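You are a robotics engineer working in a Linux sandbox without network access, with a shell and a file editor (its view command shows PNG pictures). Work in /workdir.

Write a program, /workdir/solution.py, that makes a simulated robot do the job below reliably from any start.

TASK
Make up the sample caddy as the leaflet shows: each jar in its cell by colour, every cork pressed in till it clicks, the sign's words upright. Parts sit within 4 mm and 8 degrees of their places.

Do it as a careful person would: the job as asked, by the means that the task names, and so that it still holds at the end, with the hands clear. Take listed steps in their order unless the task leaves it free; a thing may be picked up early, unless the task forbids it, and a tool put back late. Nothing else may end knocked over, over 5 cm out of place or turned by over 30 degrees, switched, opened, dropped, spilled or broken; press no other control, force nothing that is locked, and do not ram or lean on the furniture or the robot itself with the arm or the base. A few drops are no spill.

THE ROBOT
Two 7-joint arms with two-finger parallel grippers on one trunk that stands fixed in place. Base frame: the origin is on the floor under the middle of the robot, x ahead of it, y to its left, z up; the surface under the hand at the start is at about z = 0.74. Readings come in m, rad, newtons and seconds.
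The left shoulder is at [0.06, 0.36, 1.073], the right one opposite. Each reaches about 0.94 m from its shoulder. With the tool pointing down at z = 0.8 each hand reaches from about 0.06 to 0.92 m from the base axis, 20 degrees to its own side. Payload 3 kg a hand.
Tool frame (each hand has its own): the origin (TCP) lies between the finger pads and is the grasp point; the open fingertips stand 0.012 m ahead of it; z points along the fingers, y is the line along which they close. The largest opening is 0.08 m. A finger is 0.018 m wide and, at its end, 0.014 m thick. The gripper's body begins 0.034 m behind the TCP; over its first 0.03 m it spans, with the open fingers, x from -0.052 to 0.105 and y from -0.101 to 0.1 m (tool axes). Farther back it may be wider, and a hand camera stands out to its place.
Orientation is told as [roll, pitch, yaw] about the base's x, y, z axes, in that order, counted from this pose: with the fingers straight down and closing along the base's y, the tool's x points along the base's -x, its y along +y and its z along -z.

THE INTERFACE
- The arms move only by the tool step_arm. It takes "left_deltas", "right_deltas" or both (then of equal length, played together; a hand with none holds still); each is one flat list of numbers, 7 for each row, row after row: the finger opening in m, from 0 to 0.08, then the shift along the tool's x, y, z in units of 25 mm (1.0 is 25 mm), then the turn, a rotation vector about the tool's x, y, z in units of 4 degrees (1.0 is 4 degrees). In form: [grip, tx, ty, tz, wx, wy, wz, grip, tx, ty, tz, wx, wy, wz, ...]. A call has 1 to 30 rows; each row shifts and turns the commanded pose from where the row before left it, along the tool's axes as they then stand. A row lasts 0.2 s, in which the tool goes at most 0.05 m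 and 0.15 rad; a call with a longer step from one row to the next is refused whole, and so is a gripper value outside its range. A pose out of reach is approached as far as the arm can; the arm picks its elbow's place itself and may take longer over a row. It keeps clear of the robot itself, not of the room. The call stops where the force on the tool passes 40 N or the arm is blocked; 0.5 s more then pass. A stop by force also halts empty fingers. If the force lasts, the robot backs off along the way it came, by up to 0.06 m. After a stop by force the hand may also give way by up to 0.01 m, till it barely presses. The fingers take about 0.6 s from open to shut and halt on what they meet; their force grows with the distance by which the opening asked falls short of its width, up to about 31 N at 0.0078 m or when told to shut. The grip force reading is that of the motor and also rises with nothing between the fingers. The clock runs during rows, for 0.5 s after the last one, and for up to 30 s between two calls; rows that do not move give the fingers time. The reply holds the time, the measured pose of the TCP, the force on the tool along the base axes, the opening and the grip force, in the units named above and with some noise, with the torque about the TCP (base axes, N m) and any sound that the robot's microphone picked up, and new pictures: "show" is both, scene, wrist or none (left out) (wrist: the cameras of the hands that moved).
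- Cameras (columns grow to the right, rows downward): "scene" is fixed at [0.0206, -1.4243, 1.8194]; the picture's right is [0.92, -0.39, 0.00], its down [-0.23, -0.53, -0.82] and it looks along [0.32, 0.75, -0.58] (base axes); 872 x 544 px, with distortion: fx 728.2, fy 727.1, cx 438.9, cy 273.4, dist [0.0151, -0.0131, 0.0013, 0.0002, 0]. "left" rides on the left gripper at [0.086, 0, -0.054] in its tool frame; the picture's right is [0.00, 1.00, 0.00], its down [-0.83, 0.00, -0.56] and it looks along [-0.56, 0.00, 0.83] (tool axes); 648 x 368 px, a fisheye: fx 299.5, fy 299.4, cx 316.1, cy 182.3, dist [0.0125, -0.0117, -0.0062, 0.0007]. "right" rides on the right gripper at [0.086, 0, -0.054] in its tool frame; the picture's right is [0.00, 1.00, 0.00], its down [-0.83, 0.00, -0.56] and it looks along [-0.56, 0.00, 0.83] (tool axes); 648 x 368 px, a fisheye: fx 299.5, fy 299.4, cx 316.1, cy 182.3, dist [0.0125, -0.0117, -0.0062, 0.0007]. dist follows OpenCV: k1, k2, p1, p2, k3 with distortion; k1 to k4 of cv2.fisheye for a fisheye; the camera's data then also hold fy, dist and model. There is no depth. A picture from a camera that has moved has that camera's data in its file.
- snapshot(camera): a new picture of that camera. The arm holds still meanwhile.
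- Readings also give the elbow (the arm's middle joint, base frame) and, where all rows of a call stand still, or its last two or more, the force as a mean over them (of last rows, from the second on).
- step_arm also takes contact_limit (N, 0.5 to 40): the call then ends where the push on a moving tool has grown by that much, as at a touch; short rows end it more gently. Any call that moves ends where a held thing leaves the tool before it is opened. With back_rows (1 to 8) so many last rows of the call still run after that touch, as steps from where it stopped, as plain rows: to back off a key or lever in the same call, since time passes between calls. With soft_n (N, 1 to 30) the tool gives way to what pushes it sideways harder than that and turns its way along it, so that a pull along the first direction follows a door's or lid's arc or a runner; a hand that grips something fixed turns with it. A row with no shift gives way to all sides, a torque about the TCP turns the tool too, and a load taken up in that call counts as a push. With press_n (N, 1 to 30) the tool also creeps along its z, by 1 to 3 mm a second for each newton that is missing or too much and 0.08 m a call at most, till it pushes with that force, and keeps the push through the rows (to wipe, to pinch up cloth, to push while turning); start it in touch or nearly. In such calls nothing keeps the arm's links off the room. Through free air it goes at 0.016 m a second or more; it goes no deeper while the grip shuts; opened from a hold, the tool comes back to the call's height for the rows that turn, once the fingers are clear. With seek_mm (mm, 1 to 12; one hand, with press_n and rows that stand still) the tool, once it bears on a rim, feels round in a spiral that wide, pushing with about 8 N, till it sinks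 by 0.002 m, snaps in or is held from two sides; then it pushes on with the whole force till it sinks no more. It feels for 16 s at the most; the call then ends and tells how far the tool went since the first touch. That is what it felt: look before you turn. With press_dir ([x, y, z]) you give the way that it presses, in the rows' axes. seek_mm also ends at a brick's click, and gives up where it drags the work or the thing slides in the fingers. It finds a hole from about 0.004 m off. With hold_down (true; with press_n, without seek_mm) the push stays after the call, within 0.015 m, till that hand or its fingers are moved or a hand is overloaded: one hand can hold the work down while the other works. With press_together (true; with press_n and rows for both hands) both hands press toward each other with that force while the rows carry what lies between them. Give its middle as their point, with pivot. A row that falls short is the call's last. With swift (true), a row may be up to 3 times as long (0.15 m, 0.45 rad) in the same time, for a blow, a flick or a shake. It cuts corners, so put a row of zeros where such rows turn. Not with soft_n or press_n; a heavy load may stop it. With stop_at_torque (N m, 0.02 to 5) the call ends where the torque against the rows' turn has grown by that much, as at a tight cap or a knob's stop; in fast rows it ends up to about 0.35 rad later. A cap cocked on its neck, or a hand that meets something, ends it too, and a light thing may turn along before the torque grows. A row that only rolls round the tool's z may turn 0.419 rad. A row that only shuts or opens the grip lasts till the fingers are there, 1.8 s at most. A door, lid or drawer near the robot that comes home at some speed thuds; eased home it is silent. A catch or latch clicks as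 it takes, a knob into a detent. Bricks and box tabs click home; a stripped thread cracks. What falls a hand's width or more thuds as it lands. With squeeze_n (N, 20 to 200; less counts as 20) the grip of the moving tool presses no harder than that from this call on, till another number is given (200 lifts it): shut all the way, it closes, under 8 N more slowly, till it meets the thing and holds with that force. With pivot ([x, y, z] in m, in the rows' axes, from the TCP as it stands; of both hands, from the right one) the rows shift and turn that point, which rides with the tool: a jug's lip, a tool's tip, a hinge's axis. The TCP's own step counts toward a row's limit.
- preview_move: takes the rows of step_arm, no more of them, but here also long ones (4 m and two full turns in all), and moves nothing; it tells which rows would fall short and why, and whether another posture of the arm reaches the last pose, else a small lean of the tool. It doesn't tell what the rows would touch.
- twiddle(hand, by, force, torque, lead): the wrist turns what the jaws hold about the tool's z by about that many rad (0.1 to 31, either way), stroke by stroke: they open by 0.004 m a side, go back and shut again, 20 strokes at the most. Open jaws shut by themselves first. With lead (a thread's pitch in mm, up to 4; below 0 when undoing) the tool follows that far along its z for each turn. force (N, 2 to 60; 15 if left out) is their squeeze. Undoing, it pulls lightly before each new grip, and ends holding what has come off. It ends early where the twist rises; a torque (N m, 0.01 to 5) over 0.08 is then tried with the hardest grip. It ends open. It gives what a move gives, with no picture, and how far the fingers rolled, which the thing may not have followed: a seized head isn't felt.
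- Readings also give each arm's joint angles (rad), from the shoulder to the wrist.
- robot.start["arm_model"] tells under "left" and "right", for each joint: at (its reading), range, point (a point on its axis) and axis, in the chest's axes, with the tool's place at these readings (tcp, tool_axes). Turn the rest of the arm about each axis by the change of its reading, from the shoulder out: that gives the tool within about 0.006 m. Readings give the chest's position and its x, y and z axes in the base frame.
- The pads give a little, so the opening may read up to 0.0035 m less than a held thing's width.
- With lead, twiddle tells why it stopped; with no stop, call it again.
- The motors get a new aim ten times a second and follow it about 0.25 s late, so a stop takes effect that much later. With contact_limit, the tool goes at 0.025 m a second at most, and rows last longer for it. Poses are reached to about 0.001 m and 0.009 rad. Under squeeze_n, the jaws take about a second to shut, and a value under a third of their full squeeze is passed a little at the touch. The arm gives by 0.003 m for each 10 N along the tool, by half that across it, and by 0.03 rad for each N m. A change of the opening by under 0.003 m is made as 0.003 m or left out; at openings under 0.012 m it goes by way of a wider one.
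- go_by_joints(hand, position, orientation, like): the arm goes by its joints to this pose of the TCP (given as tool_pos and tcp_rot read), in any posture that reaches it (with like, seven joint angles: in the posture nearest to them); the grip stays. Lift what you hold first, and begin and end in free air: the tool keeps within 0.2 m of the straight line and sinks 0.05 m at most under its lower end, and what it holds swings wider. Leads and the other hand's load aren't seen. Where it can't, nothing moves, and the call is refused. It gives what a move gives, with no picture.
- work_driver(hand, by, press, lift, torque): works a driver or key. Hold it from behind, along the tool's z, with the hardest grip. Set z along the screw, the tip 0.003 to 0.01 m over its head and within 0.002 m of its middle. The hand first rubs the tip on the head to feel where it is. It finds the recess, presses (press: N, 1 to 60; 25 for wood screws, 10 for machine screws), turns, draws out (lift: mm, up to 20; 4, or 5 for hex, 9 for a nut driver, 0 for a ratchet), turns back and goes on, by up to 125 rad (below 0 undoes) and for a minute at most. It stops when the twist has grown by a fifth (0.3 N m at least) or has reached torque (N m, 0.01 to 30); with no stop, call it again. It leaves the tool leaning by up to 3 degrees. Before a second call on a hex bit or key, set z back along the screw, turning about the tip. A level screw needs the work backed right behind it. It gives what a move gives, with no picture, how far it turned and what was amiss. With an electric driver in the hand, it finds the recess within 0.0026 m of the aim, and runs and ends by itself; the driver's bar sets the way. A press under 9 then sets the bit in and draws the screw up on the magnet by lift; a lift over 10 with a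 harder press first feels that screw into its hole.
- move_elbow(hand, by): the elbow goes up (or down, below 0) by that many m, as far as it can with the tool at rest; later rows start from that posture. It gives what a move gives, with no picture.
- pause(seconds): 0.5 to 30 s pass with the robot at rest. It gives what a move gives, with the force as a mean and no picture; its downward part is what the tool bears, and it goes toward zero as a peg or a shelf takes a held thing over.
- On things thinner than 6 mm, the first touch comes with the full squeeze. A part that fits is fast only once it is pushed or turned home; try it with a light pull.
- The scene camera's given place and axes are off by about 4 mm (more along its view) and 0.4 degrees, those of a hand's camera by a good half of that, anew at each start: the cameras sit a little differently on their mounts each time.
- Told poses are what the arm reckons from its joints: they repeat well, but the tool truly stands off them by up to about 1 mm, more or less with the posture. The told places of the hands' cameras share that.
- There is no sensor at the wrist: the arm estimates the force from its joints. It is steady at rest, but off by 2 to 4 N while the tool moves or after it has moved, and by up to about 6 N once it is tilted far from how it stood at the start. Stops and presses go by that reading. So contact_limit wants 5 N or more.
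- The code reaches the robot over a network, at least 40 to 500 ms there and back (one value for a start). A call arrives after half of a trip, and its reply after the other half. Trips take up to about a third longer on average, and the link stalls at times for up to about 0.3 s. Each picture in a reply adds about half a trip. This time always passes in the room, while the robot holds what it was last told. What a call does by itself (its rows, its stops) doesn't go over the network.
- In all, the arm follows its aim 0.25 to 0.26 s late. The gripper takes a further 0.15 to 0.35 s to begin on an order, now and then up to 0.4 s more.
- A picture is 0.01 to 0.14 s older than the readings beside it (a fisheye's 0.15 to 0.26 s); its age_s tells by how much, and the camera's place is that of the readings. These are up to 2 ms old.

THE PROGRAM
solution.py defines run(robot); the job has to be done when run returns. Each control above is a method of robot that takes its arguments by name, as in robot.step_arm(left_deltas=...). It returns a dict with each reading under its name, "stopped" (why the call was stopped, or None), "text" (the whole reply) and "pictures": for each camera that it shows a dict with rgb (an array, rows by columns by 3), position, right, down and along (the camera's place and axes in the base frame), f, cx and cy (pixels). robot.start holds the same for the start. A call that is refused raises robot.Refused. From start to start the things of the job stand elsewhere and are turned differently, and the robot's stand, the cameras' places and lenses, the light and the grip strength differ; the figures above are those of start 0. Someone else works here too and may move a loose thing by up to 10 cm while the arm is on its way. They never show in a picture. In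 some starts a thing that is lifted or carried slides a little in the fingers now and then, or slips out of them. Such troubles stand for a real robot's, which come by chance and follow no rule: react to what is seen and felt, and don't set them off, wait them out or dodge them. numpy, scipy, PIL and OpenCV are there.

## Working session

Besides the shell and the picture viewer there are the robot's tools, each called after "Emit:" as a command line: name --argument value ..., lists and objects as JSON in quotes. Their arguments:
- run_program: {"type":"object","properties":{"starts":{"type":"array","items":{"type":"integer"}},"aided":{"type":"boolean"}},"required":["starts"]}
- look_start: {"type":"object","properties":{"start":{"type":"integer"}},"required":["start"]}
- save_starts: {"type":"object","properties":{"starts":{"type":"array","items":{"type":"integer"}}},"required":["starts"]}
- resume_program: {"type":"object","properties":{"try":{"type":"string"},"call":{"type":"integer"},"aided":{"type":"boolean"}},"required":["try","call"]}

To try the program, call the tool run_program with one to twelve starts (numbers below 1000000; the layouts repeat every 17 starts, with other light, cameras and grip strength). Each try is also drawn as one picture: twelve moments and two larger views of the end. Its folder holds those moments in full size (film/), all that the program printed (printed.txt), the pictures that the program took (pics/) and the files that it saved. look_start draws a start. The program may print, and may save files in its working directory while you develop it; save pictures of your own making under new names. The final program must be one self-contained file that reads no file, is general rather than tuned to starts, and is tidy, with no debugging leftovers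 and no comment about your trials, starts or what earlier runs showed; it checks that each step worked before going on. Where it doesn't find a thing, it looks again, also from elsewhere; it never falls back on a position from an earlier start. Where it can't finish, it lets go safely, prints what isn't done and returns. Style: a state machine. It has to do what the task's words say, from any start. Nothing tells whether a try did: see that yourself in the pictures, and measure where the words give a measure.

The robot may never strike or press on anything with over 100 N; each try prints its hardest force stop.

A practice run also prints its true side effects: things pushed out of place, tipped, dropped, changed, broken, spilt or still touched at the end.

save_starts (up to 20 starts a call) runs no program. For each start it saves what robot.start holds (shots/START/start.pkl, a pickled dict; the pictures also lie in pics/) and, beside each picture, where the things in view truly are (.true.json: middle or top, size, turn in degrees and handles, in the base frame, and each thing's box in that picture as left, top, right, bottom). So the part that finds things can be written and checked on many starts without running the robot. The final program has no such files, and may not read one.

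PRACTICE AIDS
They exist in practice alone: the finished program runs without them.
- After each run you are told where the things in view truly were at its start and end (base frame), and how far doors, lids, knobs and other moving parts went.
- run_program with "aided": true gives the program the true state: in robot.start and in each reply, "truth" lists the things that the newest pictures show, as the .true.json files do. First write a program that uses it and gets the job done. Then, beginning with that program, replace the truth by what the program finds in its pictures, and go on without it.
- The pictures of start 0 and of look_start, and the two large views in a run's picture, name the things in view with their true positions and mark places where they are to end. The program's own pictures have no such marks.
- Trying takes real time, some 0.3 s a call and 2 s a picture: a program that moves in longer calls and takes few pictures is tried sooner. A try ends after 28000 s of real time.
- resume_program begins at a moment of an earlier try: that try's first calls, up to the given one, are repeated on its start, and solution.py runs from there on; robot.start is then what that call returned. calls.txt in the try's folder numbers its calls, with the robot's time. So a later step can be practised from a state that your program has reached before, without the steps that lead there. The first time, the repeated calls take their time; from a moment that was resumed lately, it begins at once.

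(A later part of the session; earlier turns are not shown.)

View /workdir/v/a.png

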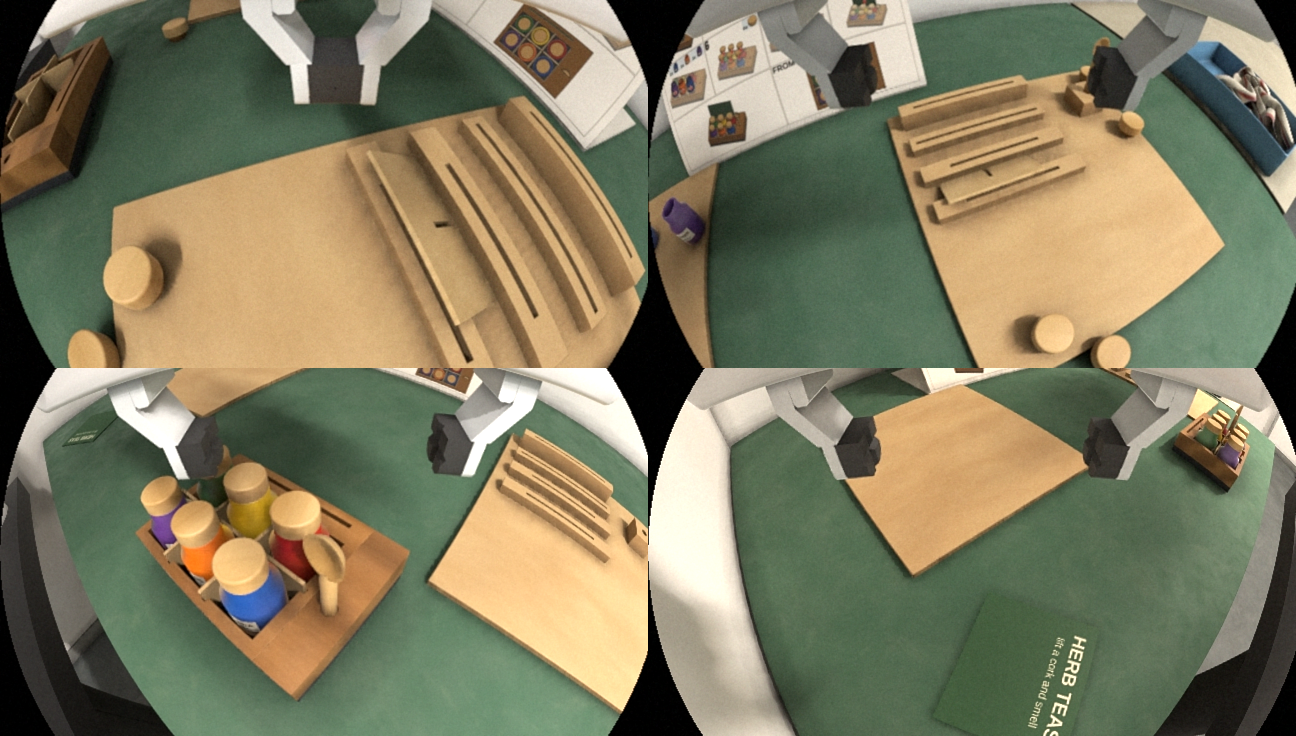

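```bash
cd /workdir; wc -l src/*.py; cat src/a_geom.py src/b_shapes.py src/c_parts.py
```

```text
   110 src/a_geom.py
   146 src/b_shapes.py
   104 src/c_parts.py
   244 src/d_vision.py
   163 src/e_find.py
   313 src/f_arm.py
   108 src/g_plan.py
   153 src/h_scene.py
   410 src/i_worker.py
   383 src/j_job.py
  2134 total
"""Makes up the sample caddy as the leaflet shows it.

The job is a state machine (class Job): survey the table, bring the caddy within reach
of both arms, then put in the dividers, the jars, the corks, the spoon and the sign.
Things are found by laying their known edges over the pictures of the hand cameras.
Poses are 4 x 4 matrices in the base frame; lengths are in m, angles in degrees unless
they belong to a rotation vector or a joint.
"""
import collections
import contextlib
import copy
import enum
import functools
import itertools
import math

import cv2
import numpy as np
from scipy.optimize import minimize
from scipy.spatial.transform import Rotation

cv2.setNumThreads(1)


# ------------------------------------------------------------------ poses

X, Y, Z = np.eye(3)


def unit(vectors):
    vectors = np.asarray(vectors, float)
    return vectors / (np.linalg.norm(vectors, axis=-1, keepdims=True) + 1e-12)


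def rotation(vector):
    return cv2.Rodrigues(np.asarray(vector, float))[0]


def rotation_vector(matrix):
    return Rotation.from_matrix(matrix).as_rotvec()


def frame(position=(0, 0, 0), axes=np.eye(3)):
    pose = np.eye(4)
    pose[:3, :3], pose[:3, 3] = axes, position
    return pose


def shift(x, y, z):
    return frame((x, y, z))


def turn(axis, degrees):
    return frame(axes=rotation(np.asarray(axis) * math.radians(degrees)))


def inverse(pose):
    return frame(-pose[:3, :3].T @ pose[:3, 3], pose[:3, :3].T)


def apply(pose, points):
    return np.asarray(points, float) @ pose[:3, :3].T + pose[:3, 3]


def origin(pose):
    return pose[:3, 3]


def moved(pose, offset):
    return frame(origin(pose) + offset, pose[:3, :3])


def placed(pose, position):
    return frame(position, pose[:3, :3])


def levelled(pose, height):
    """The pose set flat at a height."""
    return shift(*origin(pose)[:2], height) @ turn(Z, heading(pose[:3, 0]))


def swing_between(a, b):
    """The least turn that takes one direction to another."""
    return turn(unit(np.cross(a, b)), angle(a, b))


def heading(vector):
    return math.degrees(math.atan2(vector[1], vector[0]))


def angle(a, b):
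    return math.degrees(math.acos(np.clip(unit(a) @ unit(b), -1, 1)))


def wrapped(degrees):
    return (degrees + 180) % 360 - 180


def grid(reach, step):
    """Offsets that fill a box of the given half sizes."""
    lines = [np.arange(-round(r / step), round(r / step) + 1) * step for r in reach]
    return np.stack(np.meshgrid(*lines, indexing="ij"), -1).reshape(-1, 3)


def tool_pose(position, yaw=0.0, lean=0.0, toward=0.0):
    """The fingers point down, turned by yaw, their tips then swung toward a heading."""
    swing = turn(Z, toward) @ turn(Y, -lean) @ turn(Z, -toward)
    return placed(swing @ turn(Z, yaw) @ turn(Y, 180), position)


# ------------------------------------------------------------------ shapes

def box(xs, ys, zs):
    return np.array([sorted(xs), sorted(ys), sorted(zs)], float).T


def path(*corners):
    return list(zip(corners, corners[1:]))


def rectangle(xs, ys, z):
    (x0, x1), (y0, y1) = xs, ys
    return path((x0, y0, z), (x1, y0, z), (x1, y1, z), (x0, y1, z), (x0, y0, z))


def box_edges(solid):
    """The top rim and the upright edges of a box that stands on something."""
    xs, ys, (bottom, top) = solid.T
    return rectangle(xs, ys, top) + [((x, y, bottom), (x, y, top)) for x in xs for y in ys]


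def circle(x, y, z, radius):
    return path(*[(x + radius * math.cos(a), y + radius * math.sin(a), z)
                  for a in np.linspace(0, 2 * math.pi, 17)])


def along_lines(lines, step):
    """Points spread over straight lines, and the direction of the line at each."""
    points, directions = [np.zeros((0, 3))], [np.zeros((0, 3))]
    for start, end in np.array(lines, float).reshape(-1, 2, 3):
        count = max(1, round(np.linalg.norm(end - start) / step))
        points.append(start + np.outer(np.arange(1, count + 1) / (count + 1), end - start))
        directions.append(np.tile(unit(end - start), (count, 1)))
    return np.vstack(points), np.vstack(directions)


class Blocks:
    """A shape made of boxes, with the straight edges that show in a picture."""

    def __init__(self, boxes, lines=(), step=0.005):
        self.boxes = np.array(boxes)
        self.points, self.directions = along_lines(lines, step)
        low, high = self.boxes[:, 0].min(0), self.boxes[:, 1].max(0)
        self.centre, self.radius = (low + high) / 2, np.linalg.norm(high - low) / 2

    def skin(self):
        wires = sum((box_edges(b) + rectangle(*b.T[:2], b[0, 2]) for b in self.boxes), [])
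        return np.vstack([along_lines(wires, 0.012)[0], [start for start, _ in wires]])

    def outline(self, eye):
        shown = ~self.hides(self.points, eye, -0.0002)
        return self.points[shown], self.directions[shown]

    def hides(self, points, eye, margin):
        rays = (eye - points)[:, None] + 1e-12
        low = (self.boxes[:, 0] - margin - points[:, None]) / rays
        high = (self.boxes[:, 1] + margin - points[:, None]) / rays
        enter, leave = np.minimum(low, high).max(2), np.maximum(low, high).min(2)
        return ((enter < leave) & (leave > 0) & (leave < 1)).any(1)

    def distance(self, points):
        out = np.maximum(self.boxes[:, 0] - points[:, None], points[:, None] - self.boxes[:, 1])
        return (np.linalg.norm(np.maximum(out, 0), axis=2) + np.minimum(out.max(2), 0)).min(1)


class Plate(Blocks):
    """A thin plate that stands on its long edge, along x; it shows its rim, or edge-on both faces."""

    def __init__(self, length, height, bevel=0.0):
        self.length, self.height = length, height
        super().__init__([box((-length / 2, length / 2), (-0.0015, 0.0015), (0, height))])
        self.centre = np.array([0, 0, height / 2])
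        rim = path(*[(x * length / 2, 0, z * height)
                     for x, z in ((-1, 0), (1, 0), (1, 1), (-1, 1), (-1, 0))])
        self.points, self.directions = along_lines(rim, 0.003)
        self.normals = np.cross(Y, self.directions)
        self.corners = Blocks(self.boxes, [((x, 0.001, max(z, bevel)), (x, -0.001, max(z, bevel)))
                                           for (x, _, z), _ in rim], 0.0002)

    def outline(self, eye):
        side = 0.0015 * Y * np.sign(eye[1])
        facing = ((eye - self.points) * self.normals).sum(1, keepdims=True) > 0
        points = self.points + np.where(facing, -side, side)
        if abs(eye[1]) > 0.01:
            return points, self.directions
        facing = facing[:, 0]
        corners, across = self.corners.outline(eye)
        return (np.vstack([self.points[facing] + 0.0015 * Y, self.points[facing] - 0.0015 * Y, corners]),
                np.vstack([self.directions[facing]] * 2 + [across]))


class Lathe:
    """A round shape about z, given by its profile and the rings (radius, height) that show."""

    def __init__(self, profile, rings, step=0.003):
        self.radii, self.heights = np.array(profile, float).T
        self.height, self.width = self.heights[-1], 2 * self.radii.max()
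        self.centre = np.array([0, 0, self.height / 2])
        self.radius = math.hypot(self.height, self.width) / 2
        flank, slope = along_lines(path(*[(r, 0, z) for r, z in profile]), step)
        steep = slope[:, 2] > 0.6
        self.flank, self.slope = flank[steep], slope[steep]
        spots = np.array([(r, z, a) for r, z in rings
                          for a in np.arange(0, 2 * math.pi - 1e-6, 2 * math.pi / round(5 * r / step))])
        r, z, a = spots.T
        self.points = np.c_[r * np.cos(a), r * np.sin(a), z]
        self.directions = np.c_[-np.sin(a), np.cos(a), 0 * a]
        self.skin = np.array([start for r, z in profile for start, _ in circle(0, 0, z, r)])

    def outline(self, eye):
        (r, _, z), (dr, _, dz) = self.flank.T, self.slope.T
        cosine = (r + dr / dz * (eye[2] - z)) / (math.hypot(eye[0], eye[1]) + 1e-9)
        r, z, dr, dz, cosine = (np.tile(v[abs(cosine) < 0.9], 2) for v in (r, z, dr, dz, cosine))
        a = math.atan2(eye[1], eye[0]) + np.arccos(cosine) * np.repeat([1, -1], len(r) // 2)
        points = np.vstack([self.points, np.c_[r * np.cos(a), r * np.sin(a), z]])
        directions = np.vstack([self.directions, np.c_[dr * np.cos(a), dr * np.sin(a), dz]])
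        shown = ~self.hides(points, eye, -0.0003)
        return points[shown], directions[shown]

    def hides(self, points, eye, margin):
        rays = unit(eye - points)
        nearest = ((self.centre - points) * rays).sum(1, keepdims=True)
        steps = np.maximum(nearest - self.radius, 0) + self.radius * np.linspace(0.04, 2, 20)
        probes = points[:, None] + steps[..., None] * rays[:, None]
        return (self.distance(probes) < margin).any(1)

    def distance(self, points):
        z = points[..., 2]
        out = np.hypot(points[..., 0], points[..., 1]) - np.interp(z, self.heights, self.radii)
        beyond = np.maximum(-z, z - self.height)
        return np.where((out > 0) & (beyond > 0), np.hypot(out, beyond), np.maximum(out, beyond))


def gap(body, others):
    """The least distance between a (shape, pose) pair and other such pairs, 0.05 m at most."""
    shape, pose = body
    least = 0.05
    for other, other_pose in others:
        relative = inverse(pose) @ other_pose
        if shape.distance(apply(relative, other.centre)[None])[0] < other.radius + least:
            least = min(least, shape.distance(apply(relative, other.skin)).min(),
                        other.distance(apply(inverse(relative), shape.skin)).min())
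    return least


# ------------------------------------------------------------------ the things of the job

TABLE = 0.740
BOARD = 0.748

# The caddy's frame lies on the table under its middle: x toward the spoon, y toward the sign.
CADDY_FLOOR, CADDY_TOP = 0.014, 0.044
CAVITY_X, CAVITY_Y = (-0.088, 0.056), (-0.055, 0.040)
CAVITY_MIDDLE = (-0.016, -0.0075)
CELL_PITCH = 0.049
SLOT_MIDDLE = (-0.016, 0.056)
SPOON_HOLE = (0.080, -0.0075)

# The leaflet's view from above: (column from the spoon's end, row from the sign's side).
CELLS = {"red": (0, 0), "yellow": (1, 0), "green": (2, 0),
         "blue": (0, 1), "orange": (1, 1), "purple": (2, 1)}

LEAFLET_LEAN = 28
TABLE_COLOUR = (60, 81, 66)

# Middle and half width of the hue in degrees, then the ranges of saturation and value.
COLOURS = {
    "red": (1, 12, (0.50, 1), (0.12, 1)),
    "orange": (23, 8, (0.68, 1), (0.25, 1)),
    "yellow": (49, 10, (0.62, 1), (0.20, 1)),
    "green": (118, 22, (0.39, 1), (0.10, 1)),
    "blue": (222, 18, (0.35, 1), (0.12, 1)),
    "purple": (277, 28, (0.22, 1), (0.10, 1)),
    "tan": (34, 12, (0.20, 0.66), (0.25, 1)),
    "wood": (29, 14, (0.28, 0.8), (0.10, 1)),
    "table": (137, 40, (0.13, 0.45), (0.08, 1)),
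    "white": (0, 180, (0, 0.2), (0.3, 1)),
    "dark": (0, 180, (0, 0.35), (0, 0.22)),
}


def caddy_shape():
    xs, ys, up = (-0.098, 0.098), (-0.065, 0.065), (0, CADDY_TOP)
    walls = [box(xs, ys, (0, CADDY_FLOOR))]
    walls += [box(xs, pair, up) for pair in zip(ys, CAVITY_Y)]
    walls += [box(pair, ys, up) for pair in zip(xs, CAVITY_X)]
    (x, y), half = SLOT_MIDDLE, np.array([-1, 1])
    lines = rectangle(xs, ys, CADDY_TOP) + rectangle(CAVITY_X, CAVITY_Y, CADDY_TOP)
    lines += rectangle(x + 0.0655 * half, y + 0.0019 * half, CADDY_TOP)
    lines += rectangle(CAVITY_X, CAVITY_Y, CADDY_FLOOR) + circle(*SPOON_HOLE, CADDY_TOP, 0.0055)
    return Blocks(walls, lines)


def rack_shape():
    """The rack's frame lies on its board under the sign, with the axes of the plates."""
    rails = [box((-0.083, 0.083), (y - 0.009, y + 0.009), (0, height))
             for y, height in ((0, 0.025), (-0.045, 0.012), (-0.09, 0.012), (-0.135, 0.012))]
    solids = rails + [box((0.133, 0.167), (-0.067, -0.033), (0, 0.025))]
    board = box((-0.10, 0.20), (-0.305, 0.025), (TABLE - BOARD, 0))
    return Blocks(solids + [board], sum(map(box_edges, solids + [board]), []), 0.008)


def leaflet_shape():
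    """The sheet's rim, its printed border and the easel's foot; the frame leans with it, at its lower left corner."""
    lines = [((0, y, 0), apply(turn(Y, -LEAFLET_LEAN), (0.12, y, 0))) for y in (0, -0.42)]
    for inset in (0, 0.01):
        lines += path((0, -inset, 0.3), (0, -inset, inset), (0, inset - 0.42, inset), (0, inset - 0.42, 0.3))
    return Blocks([box((0, 0.25), (-0.42, 0), (0, 0.42))], lines, 0.008)


@functools.lru_cache(maxsize=None)
def hand_shape(opening_mm):
    """The fingers, the gripper's body, its camera and the wrist, in the tool frame."""
    solids = [box((-0.034, 0.034), (-0.103, 0.103), (-0.11, -0.034)),
              box((0.034, 0.105), (-0.02, 0.02), (-0.08, -0.036)),
              box((-0.052, 0.052), (-0.052, 0.052), (-0.26, -0.055))]
    for side in (-1, 1):
        for across, zs in (((0, 0.0145), (-0.007, 0.012)), ((0.004, 0.023), (-0.014, -0.003)),
                           ((0.010, 0.036), (-0.034, -0.011))):
            solids.append(box((-0.009, 0.009), side * (np.add(across, opening_mm / 2000)), zs))
    return Blocks(solids)


CADDY = caddy_shape()
RACK = rack_shape()
JAR_BOARD = Blocks([RACK.boxes[-1]], box_edges(RACK.boxes[-1]), 0.008)
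LEAFLET = leaflet_shape()
LONG_DIVIDER = Plate(0.151, 0.040, 0.002)
SHORT_DIVIDER = Plate(0.102, 0.040, 0.002)
DIVIDERS = (LONG_DIVIDER, SHORT_DIVIDER)
SIGN = Plate(0.130, 0.115)
JAR = Lathe([(0.0198, 0), (0.0213, 0.002), (0.0213, 0.0405), (0.0155, 0.0465), (0.0155, 0.060)],
            [(0.0208, 0.0005), (0.0155, 0.060), (0.0123, 0.060)])
CORK = Lathe([(0.0112, 0), (0.012, 0.009), (0.016, 0.0091), (0.016, 0.0215), (0.0147, 0.023)],
             [(0.0112, 0), (0.0158, 0.0091), (0.0155, 0.0225)], 0.0025)
SPOON = Lathe([(0.002, 0), (0.005, 0.004), (0.005, 0.075), (0.012, 0.085), (0.012, 0.099), (0.003, 0.109)],
              [(0.003, 0.001)])
ON_JAR = shift(0, 0, 0.051)
FINGERTIPS = 0.012
PLATE_WIDTHS = (0.001, 0.005)

# The leans from upright at which round things come to rest.
TILTS = {JAR: (0, 20, 90), CORK: (0, 20, 62, 92, 180)}

# How near to its seat the hand takes a part at most, and how near shows that the part has gone in.
DEPTHS = {LONG_DIVIDER: (0.0, 0.010), SHORT_DIVIDER: (0.016, 0.019), JAR: (-0.001, 0.012),
          CORK: (0.0, 0.0055), SPOON: (-0.002, 0.005), SIGN: (-0.002, 0.005)}
```

```bash
cd /workdir; cat src/d_vision.py src/e_find.py
```

```text
# ------------------------------------------------------------------ seeing

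PIXEL = 0.001


def sample(image, pixels, method=cv2.INTER_LINEAR):
    """An image's values at pixels given as an array of rows by columns by two."""
    return cv2.remap(image, np.ascontiguousarray(pixels, np.float32), None, method)


def white_balance(picture):
    """The gains that give the table top, which fills much of the picture, its known colour."""
    pixels = cv2.blur(np.asarray(picture["rgb"], np.float32), (5, 5))[::4, ::4].reshape(-1, 3)
    casts = np.log(pixels[(pixels[:, 1] > 25) & (pixels[:, 1] < 170)] / TABLE_COLOUR + 0.01)
    casts -= casts[:, 1:2]
    cast = np.zeros(3)
    for reach in (0.18, 0.12, 0.08, 0.06):
        alike = np.linalg.norm(casts - cast, axis=1) < reach
        cast = np.median(casts[alike], axis=0) if alike.sum() > 100 else cast
    return np.exp(-cast).astype(np.float32)


class View:
    """One picture of a hand camera. `blockers` are the (shape, pose) pairs of the hands and their loads."""

    def __init__(self, picture, mount, gains, blockers):
        self.picture, self.rgb, self.gains = picture, np.asarray(picture["rgb"]), gains
        axes = Rotation.from_matrix(np.array([picture[k] for k in ("right", "down", "along")]).T)
        self.told = frame(picture["position"], axes.as_matrix())
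        self.camera = self.told @ mount
        self.focal = np.array([picture["f"], picture["fy"]])
        self.middle = np.array([picture["cx"], picture["cy"]])
        self.distortion = picture["dist"]
        self.blockers = blockers

    @property
    def eye(self):
        return origin(self.camera)

    def shrunk(self, point):
        """The picture with pixels that span a millimetre at a point, in which rounded edges look crisp."""
        scale = min(1.0, np.linalg.norm(point - self.eye) / (PIXEL * self.focal[0]))
        (f, fy), (cx, cy) = self.focal * scale, (self.middle + 0.5) * scale - 0.5
        rgb = cv2.resize(self.rgb, None, fx=scale, fy=scale, interpolation=cv2.INTER_AREA)
        return View(dict(self.picture, rgb=rgb, f=f, fy=fy, cx=cx, cy=cy),
                    inverse(self.told) @ self.camera, self.gains, self.blockers)

    def project(self, points):
        local = (points - self.eye) @ self.camera[:3, :3]
        out = np.hypot(local[..., 0], local[..., 1]) + 1e-12
        off_axis = np.minimum(np.arctan2(out, local[..., 2]), 1.3)
        bent = off_axis * np.polyval([*self.distortion[::-1], 1], off_axis ** 2)
        return local[..., :2] * (bent / out)[..., None] * self.focal + self.middle

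    def linearised(self, points):
        """The pixels of points, and how they move with a shift (point, base axis, pixel axis)."""
        pixels = self.project(points[:, None] + np.vstack([np.zeros(3), 1e-4 * np.eye(3)]))
        return pixels[:, 0], (pixels[:, 1:] - pixels[:, :1]) / 1e-4

    def shows(self, points, others=(), own=None):
        """Which points lie in the lens's circle with no hand or other thing before them."""
        half = np.array(self.rgb.shape[1::-1]) / 2
        off = self.project(points) - half
        shown = (abs(off) < half - 4).all(1) & (np.linalg.norm(off, axis=1) < 0.93 * half[0])
        blockers = [(shape, pose) for shape, pose in self.blockers if shape is not own]
        for things, margin in ((blockers, 0.002), (others, 0.0)):
            for shape, pose in things:
                if shown.any():
                    back = inverse(pose)
                    shown[shown] = ~shape.hides(apply(back, points[shown]), apply(back, self.eye), margin)
        return shown

    def edges_of(self, shape, pose, others=()):
        """The shape's visible edge points, with pixels, pixel shifts and normals in the picture."""
        points, directions = shape.outline(apply(inverse(pose), self.eye))
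        points, directions = apply(pose, points), directions @ pose[:3, :3].T
        shown = self.shows(points, others, shape)
        pixels, shifts = self.linearised(points[shown])
        along = unit(np.einsum("pa,pab->pb", directions[shown], shifts))
        return points[shown], pixels, shifts, np.c_[-along[:, 1], along[:, 0]]

    def smooth(self):
        return cv2.GaussianBlur(self.rgb * self.gains, (0, 0), 0.7)

    def edge_field(self):
        """Cosine and sine of twice the gradient's direction, fading where the picture is flat."""
        light = np.log(self.smooth + 25)
        dx, dy = (cv2.Sobel(light, -1, *order, scale=1 / 8) for order in ((1, 0), (0, 1)))
        tensor = np.dstack([(dx * dx).sum(2), (dy * dy).sum(2), (dx * dy).sum(2)])
        xx, yy, xy = cv2.split(cv2.GaussianBlur(tensor, (0, 0), 0.7))
        return np.dstack([xx - yy, 2 * xy]) / (xx + yy + 0.018 ** 2)[..., None]

    def has_colour(self, points, colour):
        middle, width, saturation, value = COLOURS[colour]
        found = sample(self.smooth, self.project(points)) / 255
        h, s, v = cv2.split(cv2.cvtColor(found, cv2.COLOR_RGB2HSV))
        return ((abs(wrapped(h - middle)) <= width) & (s >= saturation[0]) & (s <= saturation[1])
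                & (v >= value[0]) & (v <= value[1]))

    def edge_strength(self, points):
        strength = cv2.GaussianBlur(np.linalg.norm(self.edge_field, axis=2), (0, 0), 2)
        return sample(strength, self.project(points))

    def nearest_edges(self, pixels, normals, reach):
        """How far along its normal the picture's edge lies from each pixel, and its contrast."""
        steps = np.arange(-reach - 1.5, reach + 1.6, 0.25)
        profile = sample(self.smooth, pixels[:, None] + normals[:, None] * steps[:, None], cv2.INTER_CUBIC)
        contrast = np.linalg.norm(profile[:, 6:] - profile[:, :-6], axis=2)
        before, here, after = contrast[:, :-2], contrast[:, 1:-1], contrast[:, 2:]
        steps = steps[4:-4]
        merit = np.sqrt(here) * np.exp(-0.5 * (steps / reach) ** 2) * (here >= before) * (here > after)
        pick = np.arange(len(pixels)), merit.argmax(1)
        bend = np.minimum(before[pick] - 2 * here[pick] + after[pick], -1e-6)
        return steps[pick[1]] + 0.125 * (before[pick] - after[pick]) / bend, here[pick] * (merit[pick] > 0)


def match(shape, pose, views, offsets=np.zeros((1, 3)), others=()):
    """How well the pictures show the shape's edges, from 0 to 1, for each offset of the pose."""
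    total, count = np.zeros(len(offsets)), 0
    for view in views:
        _, pixels, shifts, normals = view.edges_of(shape, pose, others)
        if len(pixels):
            spots = pixels + (offsets @ shifts.transpose(1, 0, 2).reshape(3, -1)).reshape(len(offsets), -1, 2)
            wanted = np.c_[normals[:, 0] ** 2 - normals[:, 1] ** 2, 2 * normals.prod(1)]
            total += sample(view.edge_field, spots).reshape(len(offsets), -1) @ wanted.ravel()
            count += len(pixels)
    return total / (count + 10)


def search(shape, poses, views, offsets, others=()):
    """The best (match, pose) among the poses, each tried at all the offsets."""
    best = -1.0, poses[0]
    for pose in poses:
        scores = match(shape, pose, views, offsets, others)
        if scores.max() > best[0]:
            best = scores.max(), moved(pose, offsets[scores.argmax()])
    return best


def edge_equations(shape, pose, view, others, reach):
    """Points, pixel misses and the misses' gradients, weighted against stray edges."""
    points, pixels, shifts, normals = view.edges_of(shape, pose, others)
    if not len(points):
        return points, np.zeros(0), points
    miss, contrast = view.nearest_edges(pixels, normals, reach)
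    weight = np.clip(contrast / 25 - 0.15, 0, 1) / np.sqrt(1 + (miss / (0.3 * reach)) ** 2) / reach
    return points, miss * weight, np.einsum("pab,pb->pa", shifts, normals) * weight[:, None]


def turned(shape, pose, axis, degrees):
    middle = frame(apply(pose, shape.centre))
    return middle @ turn(axis, degrees) @ inverse(middle) @ pose


def twisted(pose, about, twist):
    """The pose after a shift and a turn that are given in the frame `about`."""
    return about @ frame(twist[:3], rotation(twist[3:])) @ inverse(about) @ pose


def twist_rows(points, gradients, about):
    axes = about[:3, :3]
    return np.hstack([gradients @ axes, np.cross(points - origin(about), gradients) @ axes])


def fit(shape, pose, views, freedom, axes=np.eye(3), others=(), reaches=(4, 3, 2, 2, 1.5, 1.5)):
    """Lays the shape's edges on those of the pictures.

    `freedom` tells how far the shape may shift along and turn about `axes`.
    """
    spread = np.r_[freedom[:3], np.radians(freedom[3:])]
    start, gone = pose, np.zeros(6)
    about = frame(apply(pose, shape.centre), axes)
    for reach in reaches:
        points, misses, gradients = (np.concatenate(part) for part in zip(
            *(edge_equations(shape, pose, view, others, reach) for view in views)))
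        rows = twist_rows(points, gradients, about) * spread
        gone += np.linalg.solve(rows.T @ rows + np.eye(6), rows.T @ misses - gone)
        pose = twisted(start, about, gone * spread)
    return pose


def fit_mount(shape, pose, views):
    """How a camera sits off its told place, from its pictures of one shape that lies flat."""
    spread = np.r_[0.004, 0.004, 0, 0, 0, 0.05, [0.003] * 3, [0.005] * 3]
    start, about, gone = pose, frame(origin(pose)), np.zeros(12)
    for view in views:
        view.camera = view.told
    poses = [turned(shape, pose, Z, degrees) for degrees in (-1, 0, 1)]
    offsets = [origin(search(shape, poses, [view], grid([0.009] * 3, 0.001))[1]) - origin(pose) for view in views]
    rows = np.vstack([np.c_[X, Y, -view.told[:3, :3]] for view in views])
    shifts = [0, 1, 6, 7, 8]
    gone[shifts] = np.linalg.lstsq(rows, np.concatenate(offsets), rcond=None)[0] / spread[shifts]
    for reach in (6, 4, 3, 2, 2, 1.5, 1.5, 1.5):
        pose = twisted(start, about, (gone * spread)[:6])
        mount = twisted(np.eye(4), np.eye(4), (gone * spread)[6:])
        rows, misses = [], []
        for view in views:
            view.camera = view.told @ mount
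            points, miss, gradients = edge_equations(shape, pose, view, (), reach)
            rows.append(np.hstack([twist_rows(points, gradients, about),
                                   -twist_rows(points, gradients, view.camera)]) * spread)
            misses.append(miss)
        rows = np.vstack(rows)
        gone += np.linalg.solve(rows.T @ rows + np.eye(12), rows.T @ np.concatenate(misses) - gone)
    return mount, pose


def ground_map(views, measure, height, area):
    """Spots 5 mm apart over an area (x0, x1, y0, y1), and a measure's mean over the pictures."""
    xs, ys = np.arange(*area[:2], 0.005), np.arange(*area[2:], 0.005)
    spots = np.stack(np.meshgrid(xs, ys, [height], indexing="ij"), -1)[:, :, 0]
    votes, weights = np.zeros(spots.shape[:2]), np.zeros(spots.shape[:2])
    for view in views:
        steepness = unit(view.eye - spots)[..., 2]
        weight = steepness ** 4 * (steepness > 0.55)
        weight[weight > 0] *= view.shows(spots[weight > 0])
        votes += weight * measure(view, spots)
        weights += weight
    return spots, votes / (weights + 0.01)


def colour_map(views, colour, height, area):
    return ground_map(views, lambda view, spots: view.has_colour(spots, colour), height, area)


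def peaks(spots, share, size, count, least):
    """The spots about which a patch of that size is richest, the best first."""
    share = cv2.GaussianBlur(share, (0, 0), size / 0.015)
    found = []
    while len(found) < count and share.max() > least:
        found.append(spots.reshape(-1, 3)[share.argmax()])
        share[np.linalg.norm(spots - found[-1], axis=2) < size] = 0
    return found


def best_views(views, point, count=3):
    """The pictures that show a point from nearest by."""
    around = point + grid((0.02, 0.02, 0), 0.02)
    merit = [view.shows(around).mean() / np.linalg.norm(view.eye - point) ** 2 for view in views]
    return [views[i] for i in np.argsort(merit)[::-1][:count] if merit[i] >= 0.3 * max(merit)]


# ------------------------------------------------------------------ finding things

FLAT = np.array([0.004, 0.004, 0, 0, 0, 3])
ROUND_MATCH = 0.48


def best(findings):
    """The best of some (match, pose) pairs."""
    return max(findings, key=lambda each: each[0], default=(0.0, None))


def centred(shape, pose, spot):
    """The pose, shifted level so that the shape's middle comes over the spot."""
    return moved(pose, (spot - apply(pose, shape.centre)) * (1, 1, 0))


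def settle(shape, pose, views, reach, turns=(0,), others=(), freedom=FLAT):
    """Looks for a shape that rests near a pose; gives (match, pose)."""
    poses = [turned(shape, pose, Z, degrees) for degrees in turns]
    offsets = grid((reach, reach, 0), np.clip(reach / 8, 0.001, 0.003))
    pose = fit(shape, search(shape, poses, views, offsets, others)[1], views, freedom, others=others)
    return match(shape, pose, views, others=others)[0], pose


def scan(shape, pose, views):
    """Looks for a flat-lying shape that has been pushed away from a pose."""
    offsets = grid((0.03, 0.03, 0), 0.003)
    rough = best(search(shape, [moved(turned(shape, pose, Z, degrees), tile) for degrees in range(-30, 31, 5)],
                        views, offsets) for tile in grid((0.12, 0.12, 0), 0.06) if np.linalg.norm(tile) < 0.15)
    return settle(shape, rough[1], views, 0.004, (-2, 0, 2))


def find_caddy(views, area):
    """The caddy is looked for about dark patches amid wood, which could be its floor."""
    spots, dark = colour_map(views, "dark", TABLE + CADDY_FLOOR, area)
    wood = cv2.GaussianBlur(colour_map(views, "wood", TABLE + CADDY_TOP, area)[1], (0, 0), 8)
    bare = colour_map(views, "table", TABLE + CADDY_FLOOR, area)[1]
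    found = (0.0, None)
    for spot in peaks(spots, dark * wood * (1 - 0.7 * bare), 0.06, 6, 0.005):
        near = best_views(views, spot)
        poses = [shift(*spot[:2], TABLE) @ turn(Z, yaw) @ shift(*np.negative(CAVITY_MIDDLE), 0)
                 for yaw in range(0, 360, 5)]
        rough = search(CADDY, poses, near, grid((0.036, 0.036, 0), 0.003))[1]
        found = best([found, settle(CADDY, rough, near, 0.004, (-2, 0, 2))])
        if found[0] > 0.6:
            break
    return found


def find_boards(views, area):
    """The rack and the jars' board, each as (match, pose), from the large tan patches."""
    boards = []
    for spot in peaks(*colour_map(views, "tan", BOARD, area), 0.25, 2, 0.3):
        near = best_views(views, spot)
        facing = centred(JAR_BOARD, shift(*spot) @ turn(Z, -90), spot)
        score, pose = settle(JAR_BOARD, facing, near, 0.054, range(-30, 31, 3))
        boards.append((settle(RACK, pose, near, 0.006, (-1, 0, 1)), (score, pose)))
    boards.sort(key=lambda each: each[1][0] - each[0][0])
    return best(rack for rack, _ in boards[:1]), best(board for _, board in boards[1:])


def find_table(views):
    """The part of the table that the job is on, as (x0, x1, y0, y1)."""
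    spots, bare = colour_map(views, "table", TABLE, (0.30, 0.80, -0.75, 0.85))
    ys = spots[0, bare.mean(0) > 0.3, 1]
    return (0.24, 1.0, ys[0], ys[-1]) if len(ys) > 100 else None


def room_shape(area):
    """What the hands must keep off: the table and what stands at its ends."""
    right, left = area[2:]
    return Blocks([box((0.2, 1.3), (right, left), (0.6, TABLE)),
                   box((-0.6, 1.3), (left, left + 0.3), (0, 1.8)),
                   box((0.2, 1.3), (right - 0.5, right), (0.6, 0.86))])


def find_leaflet(views, area, behind, others):
    """The leaflet leans back on its easel; its foot is the white band beyond x = behind."""
    spots, white = colour_map(views, "white", TABLE + 0.004, (behind, behind + 0.06, area[2] + 0.1, area[3] - 0.1))
    band = (white > 0.5).sum(0) >= 2
    band &= np.convolve(band, np.ones(16))[:len(band)] > 10
    if band.sum() < 12:
        return 0.0, None
    foot = np.median(spots[(white > 0.5).argmax(0)[band], 0, 0])
    corner = shift(foot, spots[0, band, 1].max(), TABLE)
    return settle(LEAFLET, corner @ turn(Y, LEAFLET_LEAN), views, 0.024, others=others)


def resting_poses(shape, tilt, ground=TABLE):
    """The ways in which a round thing may rest at a tilt."""
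    poses = [turn(Z, yaw) @ turn(Y, tilt) for yaw in range(0, 360, 360 if tilt % 180 == 0 else 45 if tilt < 45 else 20)]
    return [moved(pose, Z * (ground - apply(pose, shape.skin)[:, 2].min())) for pose in poses]


def find_round(shape, spot, views, reach, others=(), grounds=(TABLE, BOARD)):
    """Looks for a jar or a cork about a spot, however it rests; leaning is taken as less likely."""
    small, offsets = [view.shrunk(spot) for view in views], grid((reach, reach, 0), 0.002)
    found = []
    for tilt, ground in itertools.product(TILTS[shape], grounds):
        rough = [search(shape, [centred(shape, pose, spot)], small, offsets, others)
                 for pose in resting_poses(shape, tilt, ground)]
        freedom = np.array([0.003, 0.003, 0.001] + [3 if tilt % 180 else 0.3] * 2 + [8])
        for _, pose in sorted(rough, key=lambda each: -each[0])[:2]:
            pose = fit(shape, pose, small, freedom, others=others, reaches=(3, 2, 1.5))
            pose = search(shape, [pose], views, grid([0.001] * 3, 0.0005), others)[1]
            pose = fit(shape, pose, views, freedom, others=others, reaches=(3, 2, 1.5))
            found.append((match(shape, pose, views, others=others)[0] - 0.08 * (tilt == 20), pose))
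    return best(found)


def find_jar(colour, views, area, others=()):
    """A jar is looked for about the patches of its colour."""
    found = (0.0, None)
    for spot in peaks(*colour_map(views, colour, TABLE + 0.035, area), 0.05, 6, 0.12):
        near = best_views(views, spot)
        score, pose = find_round(JAR, spot, near, 0.016, others)
        if colour_share(JAR, pose, near, colour) > 0.3:
            found = best([found, (score, pose)])
        if found[0] > 0.55:
            break
    return found


def colour_share(shape, pose, views, colour):
    """How much of a round thing's core has the colour in the pictures."""
    core = apply(pose, shape.centre + grid((shape.width / 3, shape.width / 3, shape.height / 2.5), 0.005))
    seen = np.concatenate([view.has_colour(core[None], colour)[0, view.shows(core)] for view in views])
    return seen.sum() / (len(seen) + 1)


def find_corks(views, area, others=()):
    """Corks are looked for wherever the pictures are tan and not plain; the best come first."""
    height = TABLE + 0.017
    spots, tan = colour_map(views, "tan", height, area)
    busy = ground_map(views, View.edge_strength, height, area)[1]
    likely = (cv2.blur(tan, (3, 3)) > 0.5) & (cv2.blur(busy, (7, 7)) > 0.12)
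    for shape, pose in others:
        likely[likely] = shape.distance(apply(inverse(pose), spots[likely] + 0.002 * Z)) > 0.008
    offsets = np.vstack([grid((0.02, 0.02, 0), 0.0025) + Z * lift for lift in (0, 0.008)])
    poses = resting_poses(CORK, 0) + resting_poses(CORK, 90)[::2]
    rough = []
    for row, column in np.unique(np.argwhere(likely) // 8, axis=0):
        spot = spots[0, 0] + np.array([8 * row + 3.5, 8 * column + 3.5, 0]) * 0.005
        rough.append(search(CORK, [centred(CORK, pose, spot) for pose in poses], best_views(views, spot), offsets, others))
    corks = []
    for score, pose in distinct(rough)[:12]:
        spot = apply(pose, CORK.centre)
        near = best_views(views, spot)
        score, pose = find_round(CORK, spot, near, 0.008, others)
        if colour_share(CORK, pose, near, "tan") > 0.5 and gap((CORK, pose), others) > -0.005:
            corks.append((score, pose))
    return distinct(corks)


def distinct(corks):
    """Of (match, pose) pairs that overlap only the best is kept."""
    kept = []
    for score, pose in sorted(corks, key=lambda each: -each[0]):
        if all(np.linalg.norm(apply(pose, CORK.centre) - apply(other, CORK.centre)) > 0.028 for _, other in kept):
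            kept.append((score, pose))
    return kept
```

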